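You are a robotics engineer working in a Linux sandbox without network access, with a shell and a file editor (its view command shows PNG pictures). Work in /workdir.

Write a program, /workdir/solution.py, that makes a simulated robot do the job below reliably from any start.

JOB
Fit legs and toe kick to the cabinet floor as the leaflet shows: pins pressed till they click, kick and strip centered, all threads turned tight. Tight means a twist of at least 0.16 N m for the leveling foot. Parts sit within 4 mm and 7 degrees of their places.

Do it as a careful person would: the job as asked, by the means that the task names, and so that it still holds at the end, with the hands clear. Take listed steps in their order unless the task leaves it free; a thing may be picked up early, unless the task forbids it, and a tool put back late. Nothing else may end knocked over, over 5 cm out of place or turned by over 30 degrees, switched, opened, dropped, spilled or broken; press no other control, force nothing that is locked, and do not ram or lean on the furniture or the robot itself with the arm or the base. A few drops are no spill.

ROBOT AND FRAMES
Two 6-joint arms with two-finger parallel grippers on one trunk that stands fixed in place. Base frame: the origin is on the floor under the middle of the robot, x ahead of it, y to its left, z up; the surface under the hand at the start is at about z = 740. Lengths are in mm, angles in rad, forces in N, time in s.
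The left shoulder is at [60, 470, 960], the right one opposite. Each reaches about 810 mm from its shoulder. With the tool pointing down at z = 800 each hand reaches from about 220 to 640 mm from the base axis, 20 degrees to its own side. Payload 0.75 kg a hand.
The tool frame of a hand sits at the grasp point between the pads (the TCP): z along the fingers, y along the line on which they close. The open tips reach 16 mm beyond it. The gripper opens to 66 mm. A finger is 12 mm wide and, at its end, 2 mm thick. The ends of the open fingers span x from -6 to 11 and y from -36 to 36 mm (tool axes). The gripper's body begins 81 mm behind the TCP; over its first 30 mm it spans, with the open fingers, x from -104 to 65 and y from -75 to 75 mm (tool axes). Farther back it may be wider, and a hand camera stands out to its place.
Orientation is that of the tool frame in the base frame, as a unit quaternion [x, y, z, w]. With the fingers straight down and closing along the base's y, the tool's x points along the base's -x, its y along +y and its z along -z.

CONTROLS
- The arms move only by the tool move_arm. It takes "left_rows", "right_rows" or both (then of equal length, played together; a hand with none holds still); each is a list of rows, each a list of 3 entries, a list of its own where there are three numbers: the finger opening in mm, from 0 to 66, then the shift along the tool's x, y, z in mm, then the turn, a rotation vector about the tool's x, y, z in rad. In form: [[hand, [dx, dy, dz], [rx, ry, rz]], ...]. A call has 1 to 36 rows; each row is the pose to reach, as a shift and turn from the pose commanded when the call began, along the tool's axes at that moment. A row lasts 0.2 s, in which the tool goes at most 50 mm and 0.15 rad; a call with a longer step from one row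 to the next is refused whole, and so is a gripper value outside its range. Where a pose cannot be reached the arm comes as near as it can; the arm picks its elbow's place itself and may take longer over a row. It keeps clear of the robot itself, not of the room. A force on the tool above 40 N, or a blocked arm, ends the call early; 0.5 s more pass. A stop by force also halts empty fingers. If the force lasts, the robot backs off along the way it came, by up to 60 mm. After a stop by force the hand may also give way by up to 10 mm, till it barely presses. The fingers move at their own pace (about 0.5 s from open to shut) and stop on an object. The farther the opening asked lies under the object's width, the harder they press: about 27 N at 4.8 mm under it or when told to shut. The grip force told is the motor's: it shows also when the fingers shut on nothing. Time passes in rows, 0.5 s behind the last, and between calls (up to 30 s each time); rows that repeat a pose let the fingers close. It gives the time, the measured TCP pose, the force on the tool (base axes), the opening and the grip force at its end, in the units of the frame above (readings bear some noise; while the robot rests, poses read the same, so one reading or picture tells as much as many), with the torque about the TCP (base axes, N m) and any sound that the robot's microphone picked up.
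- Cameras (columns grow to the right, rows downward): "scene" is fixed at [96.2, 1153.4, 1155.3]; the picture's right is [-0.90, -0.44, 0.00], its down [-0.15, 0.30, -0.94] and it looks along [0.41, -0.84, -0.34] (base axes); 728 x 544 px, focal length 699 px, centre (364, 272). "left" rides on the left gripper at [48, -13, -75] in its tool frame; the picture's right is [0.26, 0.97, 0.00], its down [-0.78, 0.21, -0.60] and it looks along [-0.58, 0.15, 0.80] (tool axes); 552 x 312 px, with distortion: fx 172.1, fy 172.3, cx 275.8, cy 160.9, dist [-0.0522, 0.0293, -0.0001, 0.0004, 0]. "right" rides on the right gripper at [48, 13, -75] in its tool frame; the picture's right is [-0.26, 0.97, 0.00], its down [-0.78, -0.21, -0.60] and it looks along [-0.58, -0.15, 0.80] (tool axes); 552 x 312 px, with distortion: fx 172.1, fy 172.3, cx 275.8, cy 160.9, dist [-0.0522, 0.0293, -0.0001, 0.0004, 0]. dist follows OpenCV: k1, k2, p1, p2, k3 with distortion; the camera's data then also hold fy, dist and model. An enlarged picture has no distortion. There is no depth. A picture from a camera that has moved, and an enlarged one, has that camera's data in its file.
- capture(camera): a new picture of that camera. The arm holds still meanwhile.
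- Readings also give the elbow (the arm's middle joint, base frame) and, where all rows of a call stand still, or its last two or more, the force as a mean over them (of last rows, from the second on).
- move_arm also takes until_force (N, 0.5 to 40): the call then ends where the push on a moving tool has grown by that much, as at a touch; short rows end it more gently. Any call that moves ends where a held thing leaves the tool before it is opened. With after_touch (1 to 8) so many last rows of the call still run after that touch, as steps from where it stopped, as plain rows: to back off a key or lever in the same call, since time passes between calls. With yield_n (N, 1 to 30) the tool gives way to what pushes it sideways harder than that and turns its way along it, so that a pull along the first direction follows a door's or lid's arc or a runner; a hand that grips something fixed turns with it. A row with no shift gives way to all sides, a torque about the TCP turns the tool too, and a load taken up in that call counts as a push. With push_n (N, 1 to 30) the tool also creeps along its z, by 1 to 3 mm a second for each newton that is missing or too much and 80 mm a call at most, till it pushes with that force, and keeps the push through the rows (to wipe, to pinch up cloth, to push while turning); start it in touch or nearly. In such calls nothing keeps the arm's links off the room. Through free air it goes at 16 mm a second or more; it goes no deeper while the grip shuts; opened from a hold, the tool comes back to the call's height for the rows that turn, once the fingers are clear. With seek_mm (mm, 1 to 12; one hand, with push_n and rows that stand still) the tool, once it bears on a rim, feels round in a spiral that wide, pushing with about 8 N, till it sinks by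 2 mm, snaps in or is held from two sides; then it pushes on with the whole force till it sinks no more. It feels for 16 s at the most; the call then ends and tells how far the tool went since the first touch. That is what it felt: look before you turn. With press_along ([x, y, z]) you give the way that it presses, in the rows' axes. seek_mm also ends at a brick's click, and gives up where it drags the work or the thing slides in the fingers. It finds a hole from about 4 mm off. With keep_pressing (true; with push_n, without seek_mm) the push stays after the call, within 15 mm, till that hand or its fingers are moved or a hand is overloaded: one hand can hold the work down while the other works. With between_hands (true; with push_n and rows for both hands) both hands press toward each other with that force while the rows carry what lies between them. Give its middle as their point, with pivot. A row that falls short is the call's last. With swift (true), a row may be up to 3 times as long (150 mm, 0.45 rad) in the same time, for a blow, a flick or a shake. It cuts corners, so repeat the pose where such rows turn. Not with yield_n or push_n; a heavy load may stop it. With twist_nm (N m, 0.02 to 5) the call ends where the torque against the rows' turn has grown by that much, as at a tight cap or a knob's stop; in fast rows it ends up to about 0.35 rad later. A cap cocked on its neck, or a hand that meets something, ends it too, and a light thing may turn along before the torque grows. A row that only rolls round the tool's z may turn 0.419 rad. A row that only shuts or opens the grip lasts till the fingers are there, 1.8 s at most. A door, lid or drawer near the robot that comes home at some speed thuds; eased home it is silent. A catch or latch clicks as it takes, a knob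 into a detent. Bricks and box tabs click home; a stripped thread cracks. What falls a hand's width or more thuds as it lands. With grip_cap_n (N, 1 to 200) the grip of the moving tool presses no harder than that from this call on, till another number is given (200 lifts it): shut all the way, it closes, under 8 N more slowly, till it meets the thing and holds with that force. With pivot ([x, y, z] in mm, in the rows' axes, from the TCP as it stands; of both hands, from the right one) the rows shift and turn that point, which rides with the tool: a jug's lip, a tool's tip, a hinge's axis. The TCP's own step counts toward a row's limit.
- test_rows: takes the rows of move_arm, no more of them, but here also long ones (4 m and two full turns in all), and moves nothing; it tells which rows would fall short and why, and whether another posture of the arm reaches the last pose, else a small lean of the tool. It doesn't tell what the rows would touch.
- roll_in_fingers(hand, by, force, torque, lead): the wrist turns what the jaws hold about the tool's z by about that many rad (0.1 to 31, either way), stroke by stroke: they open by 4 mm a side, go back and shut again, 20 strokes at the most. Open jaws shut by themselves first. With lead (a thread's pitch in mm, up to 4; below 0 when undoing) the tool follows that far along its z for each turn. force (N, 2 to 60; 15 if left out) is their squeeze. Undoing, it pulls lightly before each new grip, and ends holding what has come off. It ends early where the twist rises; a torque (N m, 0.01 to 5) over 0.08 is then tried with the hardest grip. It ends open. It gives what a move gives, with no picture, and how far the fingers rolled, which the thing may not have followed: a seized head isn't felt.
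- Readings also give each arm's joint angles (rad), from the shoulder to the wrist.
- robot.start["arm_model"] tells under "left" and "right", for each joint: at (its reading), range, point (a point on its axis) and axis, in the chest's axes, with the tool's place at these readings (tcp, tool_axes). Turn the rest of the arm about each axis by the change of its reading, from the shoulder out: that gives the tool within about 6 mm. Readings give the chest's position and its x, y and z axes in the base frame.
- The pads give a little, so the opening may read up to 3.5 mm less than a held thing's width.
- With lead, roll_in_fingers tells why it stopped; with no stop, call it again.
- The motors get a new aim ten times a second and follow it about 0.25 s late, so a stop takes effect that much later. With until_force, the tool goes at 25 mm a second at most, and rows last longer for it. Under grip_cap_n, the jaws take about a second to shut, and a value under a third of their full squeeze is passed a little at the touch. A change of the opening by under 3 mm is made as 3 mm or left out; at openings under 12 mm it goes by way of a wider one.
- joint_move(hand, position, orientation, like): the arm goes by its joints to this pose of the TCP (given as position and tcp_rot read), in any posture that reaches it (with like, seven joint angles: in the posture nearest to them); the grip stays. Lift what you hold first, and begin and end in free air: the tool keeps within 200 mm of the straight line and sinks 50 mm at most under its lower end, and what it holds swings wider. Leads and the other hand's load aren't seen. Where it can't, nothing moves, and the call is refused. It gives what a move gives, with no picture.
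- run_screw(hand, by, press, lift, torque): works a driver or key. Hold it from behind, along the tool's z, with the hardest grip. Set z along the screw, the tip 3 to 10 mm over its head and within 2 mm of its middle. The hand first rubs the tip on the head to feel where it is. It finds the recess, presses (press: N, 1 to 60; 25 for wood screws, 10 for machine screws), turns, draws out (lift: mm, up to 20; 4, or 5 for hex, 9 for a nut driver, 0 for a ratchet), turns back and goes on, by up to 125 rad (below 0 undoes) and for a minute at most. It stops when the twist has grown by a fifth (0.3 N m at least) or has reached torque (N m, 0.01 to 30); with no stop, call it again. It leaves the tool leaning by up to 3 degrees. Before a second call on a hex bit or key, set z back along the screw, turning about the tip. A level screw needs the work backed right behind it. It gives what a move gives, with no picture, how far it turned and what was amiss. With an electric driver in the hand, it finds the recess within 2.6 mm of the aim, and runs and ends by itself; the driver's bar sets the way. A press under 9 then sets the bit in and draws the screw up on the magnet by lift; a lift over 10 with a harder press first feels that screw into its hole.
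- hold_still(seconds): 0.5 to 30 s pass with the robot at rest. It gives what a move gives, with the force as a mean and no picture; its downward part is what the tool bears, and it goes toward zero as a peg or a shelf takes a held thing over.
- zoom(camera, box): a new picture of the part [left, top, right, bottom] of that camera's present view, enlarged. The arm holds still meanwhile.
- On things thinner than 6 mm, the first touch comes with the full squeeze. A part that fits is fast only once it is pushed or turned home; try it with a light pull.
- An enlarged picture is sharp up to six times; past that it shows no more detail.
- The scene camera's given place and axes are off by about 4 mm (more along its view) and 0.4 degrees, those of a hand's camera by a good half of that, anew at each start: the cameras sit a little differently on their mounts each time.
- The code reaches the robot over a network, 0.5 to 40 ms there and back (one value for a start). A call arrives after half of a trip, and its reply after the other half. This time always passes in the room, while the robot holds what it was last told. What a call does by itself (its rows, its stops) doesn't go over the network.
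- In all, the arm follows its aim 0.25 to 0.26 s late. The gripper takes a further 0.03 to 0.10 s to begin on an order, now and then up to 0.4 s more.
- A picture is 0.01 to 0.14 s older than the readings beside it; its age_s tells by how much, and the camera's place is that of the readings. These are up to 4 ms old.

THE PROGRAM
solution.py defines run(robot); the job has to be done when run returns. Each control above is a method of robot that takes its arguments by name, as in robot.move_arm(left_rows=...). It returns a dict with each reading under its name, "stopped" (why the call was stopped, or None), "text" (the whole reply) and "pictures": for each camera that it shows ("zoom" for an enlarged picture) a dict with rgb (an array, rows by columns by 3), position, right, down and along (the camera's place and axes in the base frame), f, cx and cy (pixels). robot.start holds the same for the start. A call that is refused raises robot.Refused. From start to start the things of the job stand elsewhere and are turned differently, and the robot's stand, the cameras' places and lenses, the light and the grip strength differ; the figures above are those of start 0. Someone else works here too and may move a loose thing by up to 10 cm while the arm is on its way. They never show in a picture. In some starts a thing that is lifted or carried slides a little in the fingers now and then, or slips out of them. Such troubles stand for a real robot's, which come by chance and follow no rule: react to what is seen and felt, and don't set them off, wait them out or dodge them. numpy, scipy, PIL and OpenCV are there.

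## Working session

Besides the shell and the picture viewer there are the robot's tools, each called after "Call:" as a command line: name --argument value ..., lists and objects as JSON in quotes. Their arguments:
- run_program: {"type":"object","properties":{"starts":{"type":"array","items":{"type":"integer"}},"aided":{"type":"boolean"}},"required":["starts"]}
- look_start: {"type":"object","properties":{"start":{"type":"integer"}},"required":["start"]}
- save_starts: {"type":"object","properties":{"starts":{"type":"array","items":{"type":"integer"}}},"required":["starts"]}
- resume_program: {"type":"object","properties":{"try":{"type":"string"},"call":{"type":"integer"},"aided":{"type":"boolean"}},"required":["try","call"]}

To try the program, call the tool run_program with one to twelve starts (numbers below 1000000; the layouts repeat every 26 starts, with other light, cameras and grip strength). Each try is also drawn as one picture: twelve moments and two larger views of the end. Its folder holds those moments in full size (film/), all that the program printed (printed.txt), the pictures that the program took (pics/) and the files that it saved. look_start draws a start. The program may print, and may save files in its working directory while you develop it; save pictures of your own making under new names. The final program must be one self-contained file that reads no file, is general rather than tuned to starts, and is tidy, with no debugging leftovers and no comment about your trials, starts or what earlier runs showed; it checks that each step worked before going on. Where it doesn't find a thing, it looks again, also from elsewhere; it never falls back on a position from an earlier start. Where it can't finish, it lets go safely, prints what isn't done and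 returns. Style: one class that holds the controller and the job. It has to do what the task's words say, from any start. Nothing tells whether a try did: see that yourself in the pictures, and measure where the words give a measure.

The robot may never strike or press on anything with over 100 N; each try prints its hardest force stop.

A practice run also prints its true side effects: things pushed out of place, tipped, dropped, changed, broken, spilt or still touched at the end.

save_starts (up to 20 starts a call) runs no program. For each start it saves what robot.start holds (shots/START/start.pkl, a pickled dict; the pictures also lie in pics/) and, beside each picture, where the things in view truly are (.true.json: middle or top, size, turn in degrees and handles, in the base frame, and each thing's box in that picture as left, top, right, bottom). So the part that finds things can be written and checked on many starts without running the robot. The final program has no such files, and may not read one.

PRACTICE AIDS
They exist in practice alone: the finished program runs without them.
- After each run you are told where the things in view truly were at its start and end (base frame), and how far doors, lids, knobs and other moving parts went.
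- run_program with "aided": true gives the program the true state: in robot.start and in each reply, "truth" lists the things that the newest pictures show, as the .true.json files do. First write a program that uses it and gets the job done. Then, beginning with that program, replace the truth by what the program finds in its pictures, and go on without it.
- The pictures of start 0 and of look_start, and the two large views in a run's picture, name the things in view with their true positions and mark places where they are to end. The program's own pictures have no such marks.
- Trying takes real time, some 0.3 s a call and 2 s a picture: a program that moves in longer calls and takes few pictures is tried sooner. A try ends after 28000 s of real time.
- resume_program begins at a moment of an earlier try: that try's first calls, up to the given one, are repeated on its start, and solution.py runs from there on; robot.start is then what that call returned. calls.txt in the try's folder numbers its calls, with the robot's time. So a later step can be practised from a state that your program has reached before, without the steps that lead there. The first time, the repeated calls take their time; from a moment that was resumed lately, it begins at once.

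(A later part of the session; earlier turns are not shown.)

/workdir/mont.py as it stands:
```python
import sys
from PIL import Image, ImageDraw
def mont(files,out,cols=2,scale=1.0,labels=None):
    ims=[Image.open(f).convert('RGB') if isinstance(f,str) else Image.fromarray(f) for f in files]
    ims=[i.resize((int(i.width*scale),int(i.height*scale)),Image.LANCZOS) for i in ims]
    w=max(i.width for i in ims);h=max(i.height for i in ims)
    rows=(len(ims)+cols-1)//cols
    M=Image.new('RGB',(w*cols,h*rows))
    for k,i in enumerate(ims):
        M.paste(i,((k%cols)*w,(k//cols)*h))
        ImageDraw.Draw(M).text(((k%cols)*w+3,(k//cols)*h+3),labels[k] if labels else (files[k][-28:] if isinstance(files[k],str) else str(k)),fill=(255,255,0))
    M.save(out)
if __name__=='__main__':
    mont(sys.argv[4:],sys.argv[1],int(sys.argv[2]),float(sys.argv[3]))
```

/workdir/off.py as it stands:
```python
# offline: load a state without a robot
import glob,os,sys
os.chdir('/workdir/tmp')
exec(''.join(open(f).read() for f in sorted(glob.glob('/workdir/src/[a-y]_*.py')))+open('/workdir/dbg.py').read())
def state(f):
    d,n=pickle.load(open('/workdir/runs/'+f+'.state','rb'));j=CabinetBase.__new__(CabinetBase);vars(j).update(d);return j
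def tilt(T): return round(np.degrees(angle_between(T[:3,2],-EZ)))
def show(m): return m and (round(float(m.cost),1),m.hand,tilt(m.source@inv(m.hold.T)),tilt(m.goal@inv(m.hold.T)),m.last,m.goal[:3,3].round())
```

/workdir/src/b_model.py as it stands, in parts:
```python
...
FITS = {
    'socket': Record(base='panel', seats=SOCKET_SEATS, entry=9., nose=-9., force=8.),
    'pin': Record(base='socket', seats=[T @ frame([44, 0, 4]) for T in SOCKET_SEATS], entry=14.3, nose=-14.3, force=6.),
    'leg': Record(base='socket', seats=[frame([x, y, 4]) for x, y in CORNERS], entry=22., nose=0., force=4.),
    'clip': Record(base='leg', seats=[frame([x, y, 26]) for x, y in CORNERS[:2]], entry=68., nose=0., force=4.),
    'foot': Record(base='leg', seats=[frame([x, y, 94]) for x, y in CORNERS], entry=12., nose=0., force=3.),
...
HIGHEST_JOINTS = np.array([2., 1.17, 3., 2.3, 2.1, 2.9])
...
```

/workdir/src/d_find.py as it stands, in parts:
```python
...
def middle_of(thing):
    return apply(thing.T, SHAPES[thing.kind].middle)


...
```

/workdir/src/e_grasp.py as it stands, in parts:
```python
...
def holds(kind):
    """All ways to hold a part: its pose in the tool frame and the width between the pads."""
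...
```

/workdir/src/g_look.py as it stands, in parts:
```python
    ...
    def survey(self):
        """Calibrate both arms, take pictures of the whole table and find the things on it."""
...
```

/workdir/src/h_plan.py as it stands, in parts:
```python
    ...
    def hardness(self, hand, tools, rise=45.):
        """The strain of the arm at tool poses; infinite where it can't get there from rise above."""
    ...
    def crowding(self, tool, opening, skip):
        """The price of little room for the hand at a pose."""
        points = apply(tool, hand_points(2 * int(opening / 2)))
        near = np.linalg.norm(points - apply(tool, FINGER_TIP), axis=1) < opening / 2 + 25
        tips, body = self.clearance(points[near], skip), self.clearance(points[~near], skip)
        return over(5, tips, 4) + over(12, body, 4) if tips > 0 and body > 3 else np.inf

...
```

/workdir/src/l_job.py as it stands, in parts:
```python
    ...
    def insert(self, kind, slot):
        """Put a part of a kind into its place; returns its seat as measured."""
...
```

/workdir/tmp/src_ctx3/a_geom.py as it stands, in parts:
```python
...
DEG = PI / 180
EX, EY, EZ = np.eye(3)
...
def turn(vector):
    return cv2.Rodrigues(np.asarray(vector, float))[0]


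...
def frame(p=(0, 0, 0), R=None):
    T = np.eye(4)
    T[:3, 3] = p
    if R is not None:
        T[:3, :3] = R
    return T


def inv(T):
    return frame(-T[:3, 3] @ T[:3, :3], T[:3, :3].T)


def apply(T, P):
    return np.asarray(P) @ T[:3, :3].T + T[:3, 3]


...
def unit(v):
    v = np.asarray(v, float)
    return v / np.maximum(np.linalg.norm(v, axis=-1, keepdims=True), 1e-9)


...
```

```bash
cd /workdir; cat > t9.py <<'E'
exec(open('/workdir/off.py').read())
HIGHEST_JOINTS[1]=1.21
for f in sorted(glob.glob('/workdir/runs/0*/survey.state')):
    j=state(f[14:-6]);o=[]
    for t in j.things:
        c=middle_of(t);d=min(np.hypot(c[0]-60,c[1]-470),np.hypot(c[0]-60,c[1]+470))
        if t.kind in('kick','leaflet'): o.insert(0,f'{t.kind.upper()}({t.T[0,3]:.0f},{t.T[1,3]:.0f})')
        elif d>600 and t.kind in FITS and t.kind!='strip': o.append(f'{t.kind}({c[0]:.0f},{c[1]:.0f})d{int(d)}')
    print(f[14:-13],*o)
def skewed(T,h,lean,twist):
    t=T@inv(h.T);p=apply(t,h.pinch)
    return frame(p+EZ*abs(np.sin(lean))*h.width*.25,turn(EZ*twist)@turn(unit(np.cross(EZ,t[:3,1]))*lean))@frame(-p)@t
for f,kind in (('030_start2/socket2','socket'),('030_start7/socket2','socket'),('030_start1/clip0','clip'),('030_start3/leg3','clip'),('030_start5/clip0','clip'),('030_start10/clip0','clip')):
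    j=state(f)
    for t in j.things:
        if t.kind==kind and not t.fitted:
            C=[(h,l,w) for h in holds(kind) for l in range(-24,25,6) for w in range(-24,25,8)]
            tools=np.array([skewed(t.T,h,l*DEG,w*DEG) for h,l,w in C]);c=j.hardness('left',tools,30)+[(l/10)**2+(w/14)**2 for h,l,w in C]
            R=[(round(float(c[k]+j.crowding(tools[k],C[k][0].width+18,[t])),1),tilt(tools[k]),C[k][1:]) for k in np.argsort(c) if np.isfinite(c[k])]
            print(f,len(R),sorted(R)[:6])
E
python3 t9.py
```

```text
013_start0 LEAFLET(745,185) KICK(649,124) pin(680,460)d620 socket(631,661)d602 clip(725,580)d674 leg(631,-145)d657 leg(588,-87)d651
013_start10 LEAFLET(756,198) KICK(613,175) foot(663,-83)d716 clip(677,449)d617
013_start2 LEAFLET(772,54) KICK(634,133) socket(716,244)d693 foot(704,-192)d701 clip(661,424)d602
013_start5 LEAFLET(706,52) KICK(639,110) pin(670,508)d611 foot(622,-130)d656 foot(727,-263)d698 clip(768,422)d709 clip(655,382)d601
027_start10 LEAFLET(755,197) KICK(612,175) foot(662,-82)d716 clip(676,449)d616
027_start3 LEAFLET(719,40) KICK(656,91) clip(675,462)d615 clip(721,340)d673
027_start9 LEAFLET(768,201) KICK(663,152) pin(668,561)d614 socket(663,494)d603 foot(658,-311)d619 foot(671,-151)d689 leg(560,-119)d610 leg(587,-49)d674
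030_start0 LEAFLET(744,183) KICK(649,125) pin(680,460)d619 socket(631,661)d601 clip(725,580)d673 leg(587,-87)d651 leg(630,-145)d655
030_start1 LEAFLET(721,189) KICK(649,187) foot(671,-103)d712 clip(662,572)d610 clip(685,486)d624 leg(594,-56)d675
030_start10 LEAFLET(756,197) KICK(611,176) foot(662,-82)d716 clip(676,449)d616
030_start2 LEAFLET(773,54) KICK(632,133) socket(716,244)d693 foot(704,-191)d701 clip(660,423)d602
030_start3 LEAFLET(719,40) KICK(656,91) clip(675,462)d615 clip(720,341)d672
030_start5 LEAFLET(708,51) KICK(640,110) pin(671,508)d612 foot(622,-130)d656 foot(728,-262)d699 clip(769,422)d710 clip(655,381)d602
030_start7 LEAFLET(722,141) KICK(585,145) socket(658,273)d629 foot(580,-163)d603 leg(590,-81)d657
030_start9 LEAFLET(768,200) KICK(663,151) pin(668,560)d615 socket(664,493)d604 foot(657,-311)d617 foot(670,-152)d688 leg(559,-120)d609 leg(587,-50)d673
030_start2/socket2 580 [(7.1, 31, (-6, 0)), (7.4, 30, (0, 0)), (8.9, 32, (-12, 8)), (9.3, 32, (-12, 0)), (10.0, 28, (-12, 8)), (10.6, 30, (-18, 8))]
030_start7/socket2 1544 [(4.4, 15, (0, 16)), (4.9, 15, (0, 24)), (6.3, 10, (0, 24)), (6.9, 23, (-18, 0)), (7.0, 12, (-6, 24)), (7.2, 16, (6, 24))]
030_start1/clip0 873 [(1.7, 6, (-6, 0)), (1.7, 6, (6, 0)), (1.8, 8, (-6, -8)), (1.8, 8, (6, 8)), (1.8, 12, (6, 8)), (1.9, 8, (-6, 0))]
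030_start3/leg3 831 [(1.5, 25, (0, -8)), (1.6, 16, (-6, 0)), (1.6, 21, (-6, 0)), (1.6, 21, (6, 0)), (1.6, 25, (0, -8)), (1.6, 30, (0, -8))]
030_start3/leg3 92 [(inf, 24, (-24, -24)), (inf, 24, (-24, -16)), (inf, 24, (-24, -16)), (inf, 24, (-24, -8)), (inf, 24, (-24, -8)), (inf, 24, (-24, -8))]
030_start5/clip0 58 [(4.7, 50, (0, 8)), (5.5, 50, (-6, 0)), (5.5, 50, (6, -8)), (6.8, 50, (-6, -16)), (7.2, 51, (-12, 0)), (8.8, 55, (0, -16))]
030_start10/clip0 833 [(1.7, 16, (6, -8)), (1.7, 16, (6, 0)), (1.8, 21, (6, 0)), (2.0, 21, (6, -8)), (2.1, 12, (6, -8)), (2.1, 20, (0, -8))]
```

```bash
cd /workdir; sed -n '/STEP foot 0/,$p' runs/030_start0/log.txt | cut -c1-200 | grep -v "settle" | head -90
```

```text
[2751 #486] STEP foot 0
[2751 #486] PICK foot [ 311. -103.  752.] left cost 0.69 last True tilt 15 15 lean 0 to [475. 347. 852.]
[2764 #489]   fit foot 0.88 69 [ 5.8  2.5 -1.9 -0.   0.1 -0. ] sd [ 2  2  2  4  5 50]
[2777 #493]   fit foot 0.68 70 [ 0.3  0.4 -1.4 -0.2  0.5  0.1] sd [1 1 2 4 4 8]
[2799 #496]   fit foot 0.65 70 [-0.1  0.   0.1 -0.2 -0.1  0. ] sd [2 1 3 5 5 8]
[2799 #496]   fit leg 0.69 136 [ 0.8 -3.2  0.4  0.3  0.3 -0.2] sd [ 6 10  4  7  4  6]
[2811 #500]   fit leg 0.73 128 [ 2.  -2.3 -2.4  0.1 -0.1  0.1] sd [ 9 19  7  2  2  2]
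[2811 #500]   fit foot 0.83 66 [-0.6 -0.1  0.4  0.2  0.2  0. ] sd [4 8 3 2 3 4]
[2824 #502]   peck True [0. 0.] [ 0.1 -0.8 -5.7]
[2835 #503]   sink 5.0 0.08 [-0.2  0.1  5.1  0.4 -0.3 -0.2] [3.1 0.2 7.6]
[2854 #506] stroke left 33 0
[2876 #510]   fit foot 0.89 57 [ 0.  -2.  -0.8  0.   0.1 -0. ] sd [ 3  2  3  6  6 50]
[2922 #516]   trace 12 [ 0.6  1.2 -1.   0.2 -0.   0.5] twist -0.08 F [-0.4  1.1 -2.3]
[2946 #517]   trace 12 [ 1.3  2.4 -0.8  0.3 -0.3  0.7] twist -0.05 F [ 3.7 -0.4 -2.3]
[2964 #518]   trace 11 [ 1.2  0.2 -0.3  0.1 -0.1  0.4] twist -0.05 F [ 2.9 -0.8 -2.1]
[2986 #522]   trace 33 [ 0.4  0.1  0.7  0.1 -0.1 -0.3] twist 0.0 F [ 0.3  0.3 -0.1]
[3016 #524]   trace 12 [ 1.5 -0.2  1.5  0.1 -0.3  0.4] twist -0.02 F [2.7 0.1 0.5]
[3037 #525]   trace 12 [ 1.5  1.6  1.3  0.1 -0.3  0.7] twist -0.06 F [ 3.3  0.4 -0.8]
[3056 #526]   trace 11 [ 0.5 -0.6  1.3 -0.  -0.2  0.5] twist -0.02 F [ 1.4 -2.3 -0.5]
[3071 #530]   trace 33 [ 1.3  0.   2.4  0.1 -0.3  0. ] twist -0.02 F [ 1.2 -0.1  0.4]
[3100 #532]   trace 12 [ 1.3 -0.1  2.4 -0.1 -0.3  0.1] twist -0.04 F [-1.5 -0.2  0.4]
[3121 #533]   trace 12 [ 1.1  0.7  2.1  0.1 -0.3  0.8] twist -0.06 F [ 1.9 -0.8 -1. ]
[3139 #534]   trace 11 [ 1.1 -0.5  2.  -0.1 -0.4  0.6] twist -0.07 F [ 2.5 -0.9  0.8]
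[3155 #538]   trace 33 [ 1.3 -0.2  2.4 -0.1 -0.5  0.1] twist -0.07 F [ 4.5 -1.4  0.5]
[3184 #540]   trace 12 [ 1.2 -0.2  2.3 -0.2 -0.3  1.2] twist -0.15 F [-0.8  0.7  0.8]
[3207 #541]   trace 12 [ 1.6  4.   2.   0.2 -0.3  2.4] twist -0.29 F [1.1 0.5 1.3]
[3215 #543] DONE foot 0 clock 813.6
[3215 #543] STATE foot0
[3215 #543] STEP foot 1
[3215 #543] PICK foot [ 548. -166.  752.] right cost 1.91 last True tilt 25 25 lean 0 to [454.  48. 852.]
[3233 #547]   fit foot 0.83 78 [ 1.3 -1.9  0.6  0.2  0.1 -0. ] sd [ 2  1  2  4  3 50]
[3246 #551]   fit foot 0.65 76 [-0.7 -0.3 -1.6 -0.   0.2  0. ] sd [1 1 2 4 3 7]
[3265 #554]   fit foot 0.64 77 [-0.   0.1 -0.1 -0.2  0.1  0.1] sd [2 1 4 5 5 7]
[3265 #554]   fit leg 0.64 146 [-0.6  0.2 -0.4  0.1 -0.   0.4] sd [8 5 4 3 6 6]
[3275 #557]   fit leg 0.74 127 [-0.1 -1.   0.2  0.   0.1  0. ] sd [ 8 23  6  2  2  2]
[3275 #557]   fit foot 0.92 17 [ 0.6  0.7 -1.1  0.  -0.   0. ] sd [3 6 2 3 3 4]
[3304 #560]   peck False [0. 0.] [-1.9  2.   7. ]
[3322 #562]   peck True [-0.3  0.5] [-0.7 -1.7 -5.1]
[3333 #563]   sink 5.0 0.3 [-0.4  0.1  5.3 -0.   0.1 -0. ] [3.5 4.1 5.7]
[3351 #566] stroke left 33 0
[3375 #570]   fit foot 0.82 57 [-1.1 -0.  -0.9  0.1  0.  -0. ] sd [ 2  2  3  6  6 50]
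[3428 #576]   trace 12 [ 3.7  2.5  2.2  0.  -0.2  0.5] twist -0.06 F [ 5.9 -5.8  1.5]
[3449 #577]   trace 12 [ 5.3  2.2  0.2 -0.3 -0.5  0.8] twist -0.06 F [ 9.8 -9.3  0. ]
[3471 #578]   trace 11 [-0.7 -0.9 -1.6 -0.1 -0.1  0.1] twist -0.04 F [ 7.7 -9.2  0.5]
[3493 #582]   trace 33 [ 0.4  0.9 -0.4  0.1 -0.1 -0.1] twist 0.03 F [ 2.8 -1.8  1.5]
[3529 #584]   trace 12 [ 2.3  0.6  1.  -0.2 -0.2  0.2] twist -0.03 F [  9.4 -10.4   5.5]
[3553 #585]   trace 12 [ 2.8  1.4  3.  -0.  -0.2  0.6] twist -0.05 F [-10.3  10.9   0. ]
[3573 #586]   trace 11 [ 0.8 -0.2  1.2 -0.2 -0.1  0. ] twist -0.04 F [ 1.3 -0.8 -0.4]
[3591 #590]   trace 33 [ 1.1  0.8  1.  -0.  -0.1 -0.2] twist 0.03 F [-6.5  7.4 -1.3]
[3621 #592]   trace 12 [ 1.9  0.2  1.9 -0.3 -0.3  0.3] twist -0.06 F [ 8.3 -8.5  1.4]
[3643 #593]   trace 12 [ 1.7  1.   1.1 -0.  -0.2  0.4] twist -0.03 F [ 5.1 -5.1  1.5]
[3663 #594]   trace 11 [ 0.8  0.2  3.5 -0.1 -0.   0.1] twist 0.03 F [-6.9  5.4 -0.8]
[3683 #598]   trace 33 [ 1.2  0.1  1.2 -0.2 -0.3 -0.3] twist -0.04 F [-0.3  0.8 -0.7]
[3710 #600]   trace 12 [ 1.   0.1  2.9 -0.2 -0.2  1.1] twist -0.22 F [-3.7  3.8 -0.1]
[3736 #601]   trace 12 [ 5.2  4.4  1.8 -0.2 -0.4  1.5] twist -0.16 F [ 12.4 -11.3   5.4]
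[3763 #602] TEXT move_arm stopped in row 4 (left hand): the held thing left the tool; the commanded pose is now the measured one
[3763 #602] TROUBLE RuntimeError('the left hand met something') trace:1408
[3763 #602] RECOVER [('left', 0.0, False), ('right', 60.2, False)]
[3776 #603] stroke left 33 0
[3806 #608]   fit foot 0.36 57 [ 1.2 -1.7 -0.9  0.1  0.   4.4] sd [ 4  5 13  7  7 29]
[3806 #608] PICK foot [454.  48. 869.] left cost 0.08 last True tilt 5 5 lean 0 to [454.  48. 852.]
[3822 #612]   fit foot 0.05 58 [-1.2 -0.  -0.4  0.1  0.  -0.1] sd [ 4  4  7  7  7 50]
[3862 #624] rediscover foot [225.1 122.9 759.8]
[3862 #624] TROUBLE RuntimeError('no hand can bring a foot to its place') bring:1842 < insert:1879
[3862 #624] RECOVER [('left', 0.0, False), ('right', 60.2, False)]
[3862 #624] TROUBLE RuntimeError('no hand can bring a foot to its place') bring:1842 < insert:1879
[3862 #624] RECOVER [('left', 0.0, False), ('right', 60.2, False)]
[3862 #624] TROUBLE RuntimeError('no hand can bring a foot to its place') bring:1842 < insert:1879
[3862 #624] RECOVER [('left', 0.0, False), ('right', 60.2, False)]
[3863 #624] TROUBLE RuntimeError('no hand can bring a foot to its place') bring:1842 < insert:1879
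[3863 #624] RECOVER [('left', 0.0, False), ('right', 60.2, False)]
[3863 #624] TROUBLE RuntimeError('no hand can bring a foot to its place') bring:1842 < insert:1879
[3863 #624] RECOVER [('left', 0.0, False), ('right', 60.2, False)]
```

```bash
cd /workdir; ls runs/030_start0/ov | tail -8; ls runs/030_start0/film; grep -E "^(59[0-9]|60[0-4]) " runs/030_start0/replies.txt | cut -c1-200; python3 mont.py tmp/m.png 2 0.8 runs/030_start0/ov/0570_foot.jpg runs/030_start0/ov/0608_foot.jpg runs/030_start0/ov/0612_foot.jpg
```

```text
0551_foot.jpg
0554_foot.jpg
0554_leg.jpg
0557_foot.jpg
0557_leg.jpg
0570_foot.jpg
0608_foot.jpg
0612_foot.jpg
00_0s.png
01_40s.png
02_65s.png
03_134s.png
04_166s.png
05_229s.png
06_292s.png
07_407s.png
08_503s.png
09_698s.png
10_821s.png
11_959s.png
590 move_arm {'swift': True} 891.1 None 
591 move_arm {'grip_cap_n': 14.0} 892.4 None 
592 move_arm {'swift': True} 894.4 None 
593 move_arm {'swift': True} 896.3 None 
594 move_arm {'swift': True} 898.1 None 
595 move_arm {} 899.4 None 
596 move_arm {'swift': True} 901.4 None 
597 move_arm {'swift': True} 903.5 None 
598 move_arm {'swift': True} 904.4 None 
599 move_arm {'grip_cap_n': 14.0} 905.7 None 
600 move_arm {'swift': True} 907.7 None 
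601 move_arm {'swift': True} 910.1 None 
602 move_arm {'swift': True} 912.5 stopped in row 4 (left hand): the held thing left the tool; the commanded pose is now the measured one stopped in row 4 (left hand): the held thing left the tool; th
603 move_arm {} 914.3 None 
604 joint_move {'hand': 'left', 'position': [455.1081993064068, 62.477977642728845, 945.5388942159684], 'like': [0.8096112710395424, 0.8170276487699788, 0.0, 0.724972253595038, -0.023987227830543602, 
```

View /workdir/runs/030_start0/film.png

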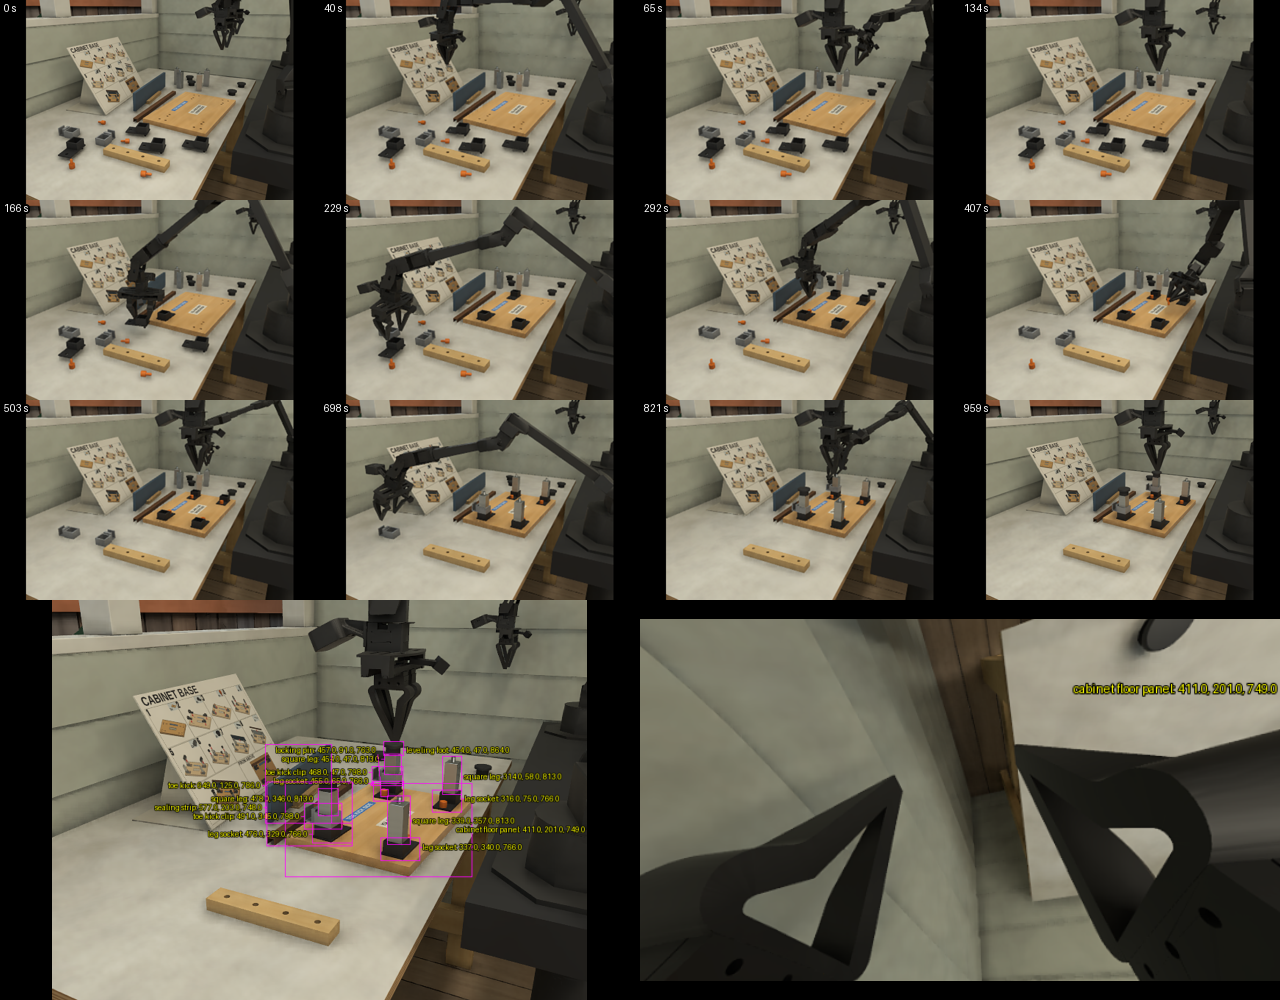

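```bash
cd /workdir; sed -n '/STEP leg 2/,$p' runs/030_start9/log.txt | cut -c1-200 | grep -v "settle" | head -24; ls runs/030_start9/ov | sed -n '/^042/,$p' | head -12;  sed -n '/STEP pin 2/,/STEP pin 3/p' runs/030_start10/log.txt | cut -c1-200 | head -64; grep -E "STEP pin|DONE pin" runs/030_start10/log.txt
```

```text
[2499 #420] STEP leg 2
[2499 #420] PICK leg [ 538. -300.  791.] right cost 3.08 last False tilt 0 0 lean 0 to [275. -75. 740.]
[2510 #423]   fit leg 0.49 118 [ 0.1 -1.1 -1.5  0.3  0.1 -0.3] sd [4 5 7 3 2 5]
[2696 #457] rediscover leg [377.  149.9 772. ]
[2696 #457] PICK leg [377. 150. 772.] left cost 8.7 last True tilt 40 50 lean 0 to [314. 304. 762.]
[2775 #461]   fit leg 0.28 138 [-0.5 -3.7 -1.1 -0.1  0.  -0.6] sd [7 5 4 4 6 5]
[2803 #465] rediscover leg [377.4 154.7 772. ]
[2803 #465] PICK leg [377. 155. 772.] left cost 8.7 last True tilt 40 50 lean 0 to [314. 304. 762.]
[2842 #468]   fit leg 0.31 138 [-0.6 -4.5 -1.5  0.2  0.1 -0.1] sd [5 5 3 3 6 4]
[2872 #472] rediscover leg [377.4 155.1 772. ]
[2872 #472] PICK leg [377. 155. 772.] left cost 8.71 last True tilt 40 50 lean 0 to [314. 304. 762.]
[2915 #475]   fit leg 0.29 152 [-0.5 -4.6 -0.5 -0.1 -0.1 -0. ] sd [6 5 4 3 6 4]
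[2944 #479] rediscover leg [377.3 155.1 772. ]
[2944 #479] PICK leg [377. 155. 772.] left cost 8.71 last True tilt 40 50 lean 0 to [314. 304. 762.]
[2987 #482]   fit leg 0.42 190 [ 0.6 -4.8 -1.7  0.2  0.1  0.2] sd [4 3 3 3 4 2]
[3015 #486] rediscover leg [377.3 155.2 772. ]
[3016 #486] PICK leg [377. 155. 772.] left cost 8.71 last True tilt 40 50 lean 0 to [314. 304. 762.]
[3056 #489]   fit leg 0.32 137 [-0.4 -4.5 -1.6  0.3 -0.  -0.1] sd [6 5 4 3 6 4]
[3084 #493] rediscover leg [377.3 155.1 772. ]
[3084 #493] PICK leg [377. 155. 772.] left cost 8.71 last True tilt 40 50 lean 0 to [314. 304. 762.]
[3124 #496]   fit leg 0.31 138 [-0.6 -5.1 -1.  -0.1 -0.1 -0.5] sd [6 5 4 3 6 4]
[3152 #500] rediscover leg [377.1 155.  772. ]
[3153 #500] PICK leg [377. 155. 772.] left cost 8.71 last True tilt 40 50 lean 0 to [314. 304. 762.]
[3194 #503]   fit leg 0.31 140 [-0.1 -4.5 -1.3  0.2 -0.1 -0.4] sd [6 5 4 3 6 4]
0420_leg.jpg
0423_leg.jpg
0461_leg.jpg
0468_leg.jpg
0475_leg.jpg
0482_leg.jpg
0489_leg.jpg
0496_leg.jpg
0503_leg.jpg
0510_leg.jpg
0517_leg.jpg
0524_leg.jpg
[2857 #393] STEP pin 2
[2860 #393] PICK pin [430. 564. 748.] left cost 11.22 last False tilt 0 0 lean 0 to [375.   0. 766.]
[2877 #396]   fit pin 0.84 103 [ 0.8  0.2 -1.2  0.5 -1.1 -0. ] sd [1 1 4 7 5 3]
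[2884 #398] settle [0.7 1.2 0.1] trim [-3. -2. -1.  2.  4. -5.]
[2891 #401]   fit pin 0.86 42 [-0.2  0.2 -1.3  0.   0.4  0.2] sd [ 2  1  5  8 10  5]
[2938 #407] PICK pin [374.   2. 766.] left cost 8.05 last True tilt 50 40 lean 0 to [309. 269. 762.]
[2947 #410]   fit pin 0.82 85 [ 2.5  0.9 -0.6  0.1 -0.  -0.3] sd [1 3 2 4 7 4]
[2951 #411] settle [0.1 0.8 0.5] trim [ 1. -0.  4.  8. -2. -6.]
[2961 #414]   fit pin 0.92 38 [ 0.1  0.  -0.9  0.1 -1.6  0.1] sd [3 1 4 7 9 7]
[2985 #417]   fit pin 0.88 35 [-0.4  0.1  0.5  0.  -1.   0. ] sd [ 5  2  8  8 16  8]
[2986 #417]   fit socket 0.89 303 [-3.2 -3.7  0.2  0.  -0.   1. ] sd [1 2 2 2 2 1]
[3002 #419] settle [-0.4  0.7 -0.4] trim [ 2.  0.  6.  1. -5.  2.]
[3004 #420]   fit socket 0.74 243 [-0.6 -1.  -0.6  0.1  0.1  0.1] sd [ 2 15  8  1  1  1]
[3004 #420]   fit pin 0.71 58 [ 0.6 -0.2  0.6  0.2  0.  -0. ] sd [1 6 3 3 3 4]
[3039 #423]   peck False [0. 0.] [-1.7 -0.3  5.2]
[3071 #426]   peck False [-0.3  0.5] [-1.9  0.4  6.8]
[3095 #428]   peck True [-0.3 -0.5] [ 0.8  0.3 -5.7]
[3105 #429]   sink 0.0 2.96 [ 0.5 -1.   3.   0.2 -0.5 -0.5] [-2.2  3.7 18.4]
[3133 #435]   fit pin 0.9 56 [-0.5 -0.2  2.8 -0.3  0.  -0. ] sd [ 2  1  6  5  6 50]
[3136 #436] settle [ 0.3 -0.1 -0.1] trim [ 2.  1. -3.  1.  4.  1.]
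[3143 #437] TEXT move_arm heard: snap
[3150 #438] DONE pin 2 clock 709.8
[3150 #438] STATE pin2
[3150 #438] STEP pin 3
[ 889 #161] STEP pin 0
[1199 #202] DONE pin 0 clock 312.8
[1199 #202] STEP pin 1
[2857 #393] DONE pin 1 clock 642.3
[2857 #393] STEP pin 2
[3150 #438] DONE pin 2 clock 709.8
[3150 #438] STEP pin 3
[3418 #479] DONE pin 3 clock 779.4
```

```bash
cd /workdir; sed -n '/STEP pin 1/,/STEP pin 2/p' runs/030_start10/log.txt | cut -c1-150 | grep -E "PICK|peck|sink|TROUB|TEXT"; grep -hE "sink 0.0" runs/030_start*/log.txt | awk '{print $5}' | sort -n | tr '\n' ' '; echo; for s in 0 1 3 5 9 10; do echo -n "$s: "; sed -n '/STEP pin 0/,/STEP leg 0/p' runs/030_start$s/log.txt | grep -E "sink|heard" | awk '{printf "%s ", ($3=="sink"||$4=="sink")?$(NF>0?5:5) : "snap"}'; echo; done; python3 mont.py tmp/m.png 2 0.8 runs/030_start9/ov/0423_leg.jpg runs/030_start9/ov/0461_leg.jpg
```

```text
[1206 #202] PICK pin [527. 568. 748.] left cost 11.18 last False tilt 0 0 lean 0 to [375.  25. 766.]
[1290 #216] PICK pin [375.  26. 766.] left cost 8.06 last True tilt 50 40 lean 0 to [451.  59. 762.]
[1421 #234]   peck False [0. 0.] [-1.8 -1.5  6.1]
[1444 #236]   peck True [-0.3  0.5] [ 0.8  0.9 -3.5]
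[1455 #237]   sink 0.0 4.78 [-0.6  0.8  4.8 -0.3 -0.  -0.1] [-9.1  8.5 19.3]
[1455 #237] TROUBLE RuntimeError('the pin did not go down') insert:1884
[1535 #245] PICK pin [378.  28. 765.] left cost 8.46 last True tilt 50 40 lean 0 to [451.  59. 762.]
[1667 #263]   peck False [0. 0.] [-2.  -4.   6.9]
[1693 #265]   peck True [-0.3  0.5] [ 1.2 -0.5 -4. ]
[1706 #266]   sink 0.0 4.91 [ 1.2  0.8  4.9 -0.7 -0.5  0. ] [-5.4  6.4 17.3]
[1706 #266] TROUBLE RuntimeError('the pin did not go down') insert:1884
[1781 #274] PICK pin [377.  27. 765.] left cost 8.43 last True tilt 50 40 lean 0 to [451.  59. 762.]
[1920 #292]   peck False [0. 0.] [-0.2 -2.9  8.8]
[1944 #294]   peck True [-0.3  0.5] [ 1.5  0.7 -3.5]
[1958 #295]   sink 0.0 5.36 [ 0.4  0.6  5.4 -0.4 -0.6  0. ] [-5.8  3.7 15.4]
[1958 #295] TROUBLE RuntimeError('the pin did not go down') insert:1884
[2042 #303] PICK pin [380.  25. 765.] left cost 8.52 last True tilt 50 40 lean 0 to [451.  59. 762.]
[2211 #323]   peck False [0. 0.] [-1.9 -0.8  8.1]
[2234 #325]   peck True [-0.3  0.5] [ 1.5  0.5 -3.4]
[2249 #326]   sink 0.0 4.63 [-0.4  1.6  4.6 -0.1 -0.  -0.3] [-9.7  7.6 16.6]
[2249 #326] TROUBLE RuntimeError('the pin did not go down') insert:1884
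[2331 #334] PICK pin [380.  23. 765.] left cost 8.5 last True tilt 50 40 lean 0 to [451.  59. 762.]
[2476 #352]   peck True [0. 0.] [ 0.8  0.2 -3.1]
[2492 #353]   sink 0.0 4.63 [ 0.1  0.7  4.6 -0.3  0.4 -0.3] [-8.4  9.  18.2]
[2492 #353] TROUBLE RuntimeError('the pin did not go down') insert:1884
[2586 #361] PICK pin [384.  19. 765.] left cost 9.24 last True tilt 50 40 lean 0 to [451.  59. 762.]
[2731 #380]   peck True [0. 0.] [ 0.8  0.8 -4.1]
[2745 #381]   sink 0.0 4.49 [ 0.2 -0.2  4.5  0.1  0.3 -0.5] [-6.9  6.4 14.8]
[2845 #392] TEXT move_arm heard: snap
-3.5 -0.46 -0.45 -0.28 -0.17 -0.07 0.0 0.0 0.0 0.0 0.0 0.0 0.0 0.0 0.0 0.0 0.0 0.0 0.0 0.0 0.0 0.0 0.0 0.0 0.0 0.0 0.0 0.0 0.0 0.0 0.0 0.0 0.0 0.0 0.0 0.0 0.03 0.06 0.07 0.14 0.2 0.21 0.31 0.33 0.33 0.35 0.43 0.46 0.5 0.54 0.58 0.78 0.8 0.89 1.24 1.29 1.69 1.7 1.7 2.23 2.5 2.77 2.96 3.04 3.15 3.27 3.48 3.57 3.6 3.6 3.76 3.77 3.85 3.93 4.0 4.09 4.12 4.22 4.32 4.45 4.49 4.63 4.63 4.78 4.91 5.36 
0: 1.7 snap 3.6 snap 2.23 snap 2.5 snap 
1: 2.77 snap snap -0.46 3.15 snap 3.57 snap 
3: 3.27 snap 4.32 snap 3.6 snap 3.04 snap 
5: 3.76 snap 4.12 snap 3.77 snap 3.93 snap 
9: 3.85 snap 4.09 snap 3.48 snap 4.22 snap 
10: 4.0 snap 4.78 4.91 5.36 4.63 4.63 4.49 snap 2.96 snap 4.45 snap 
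```

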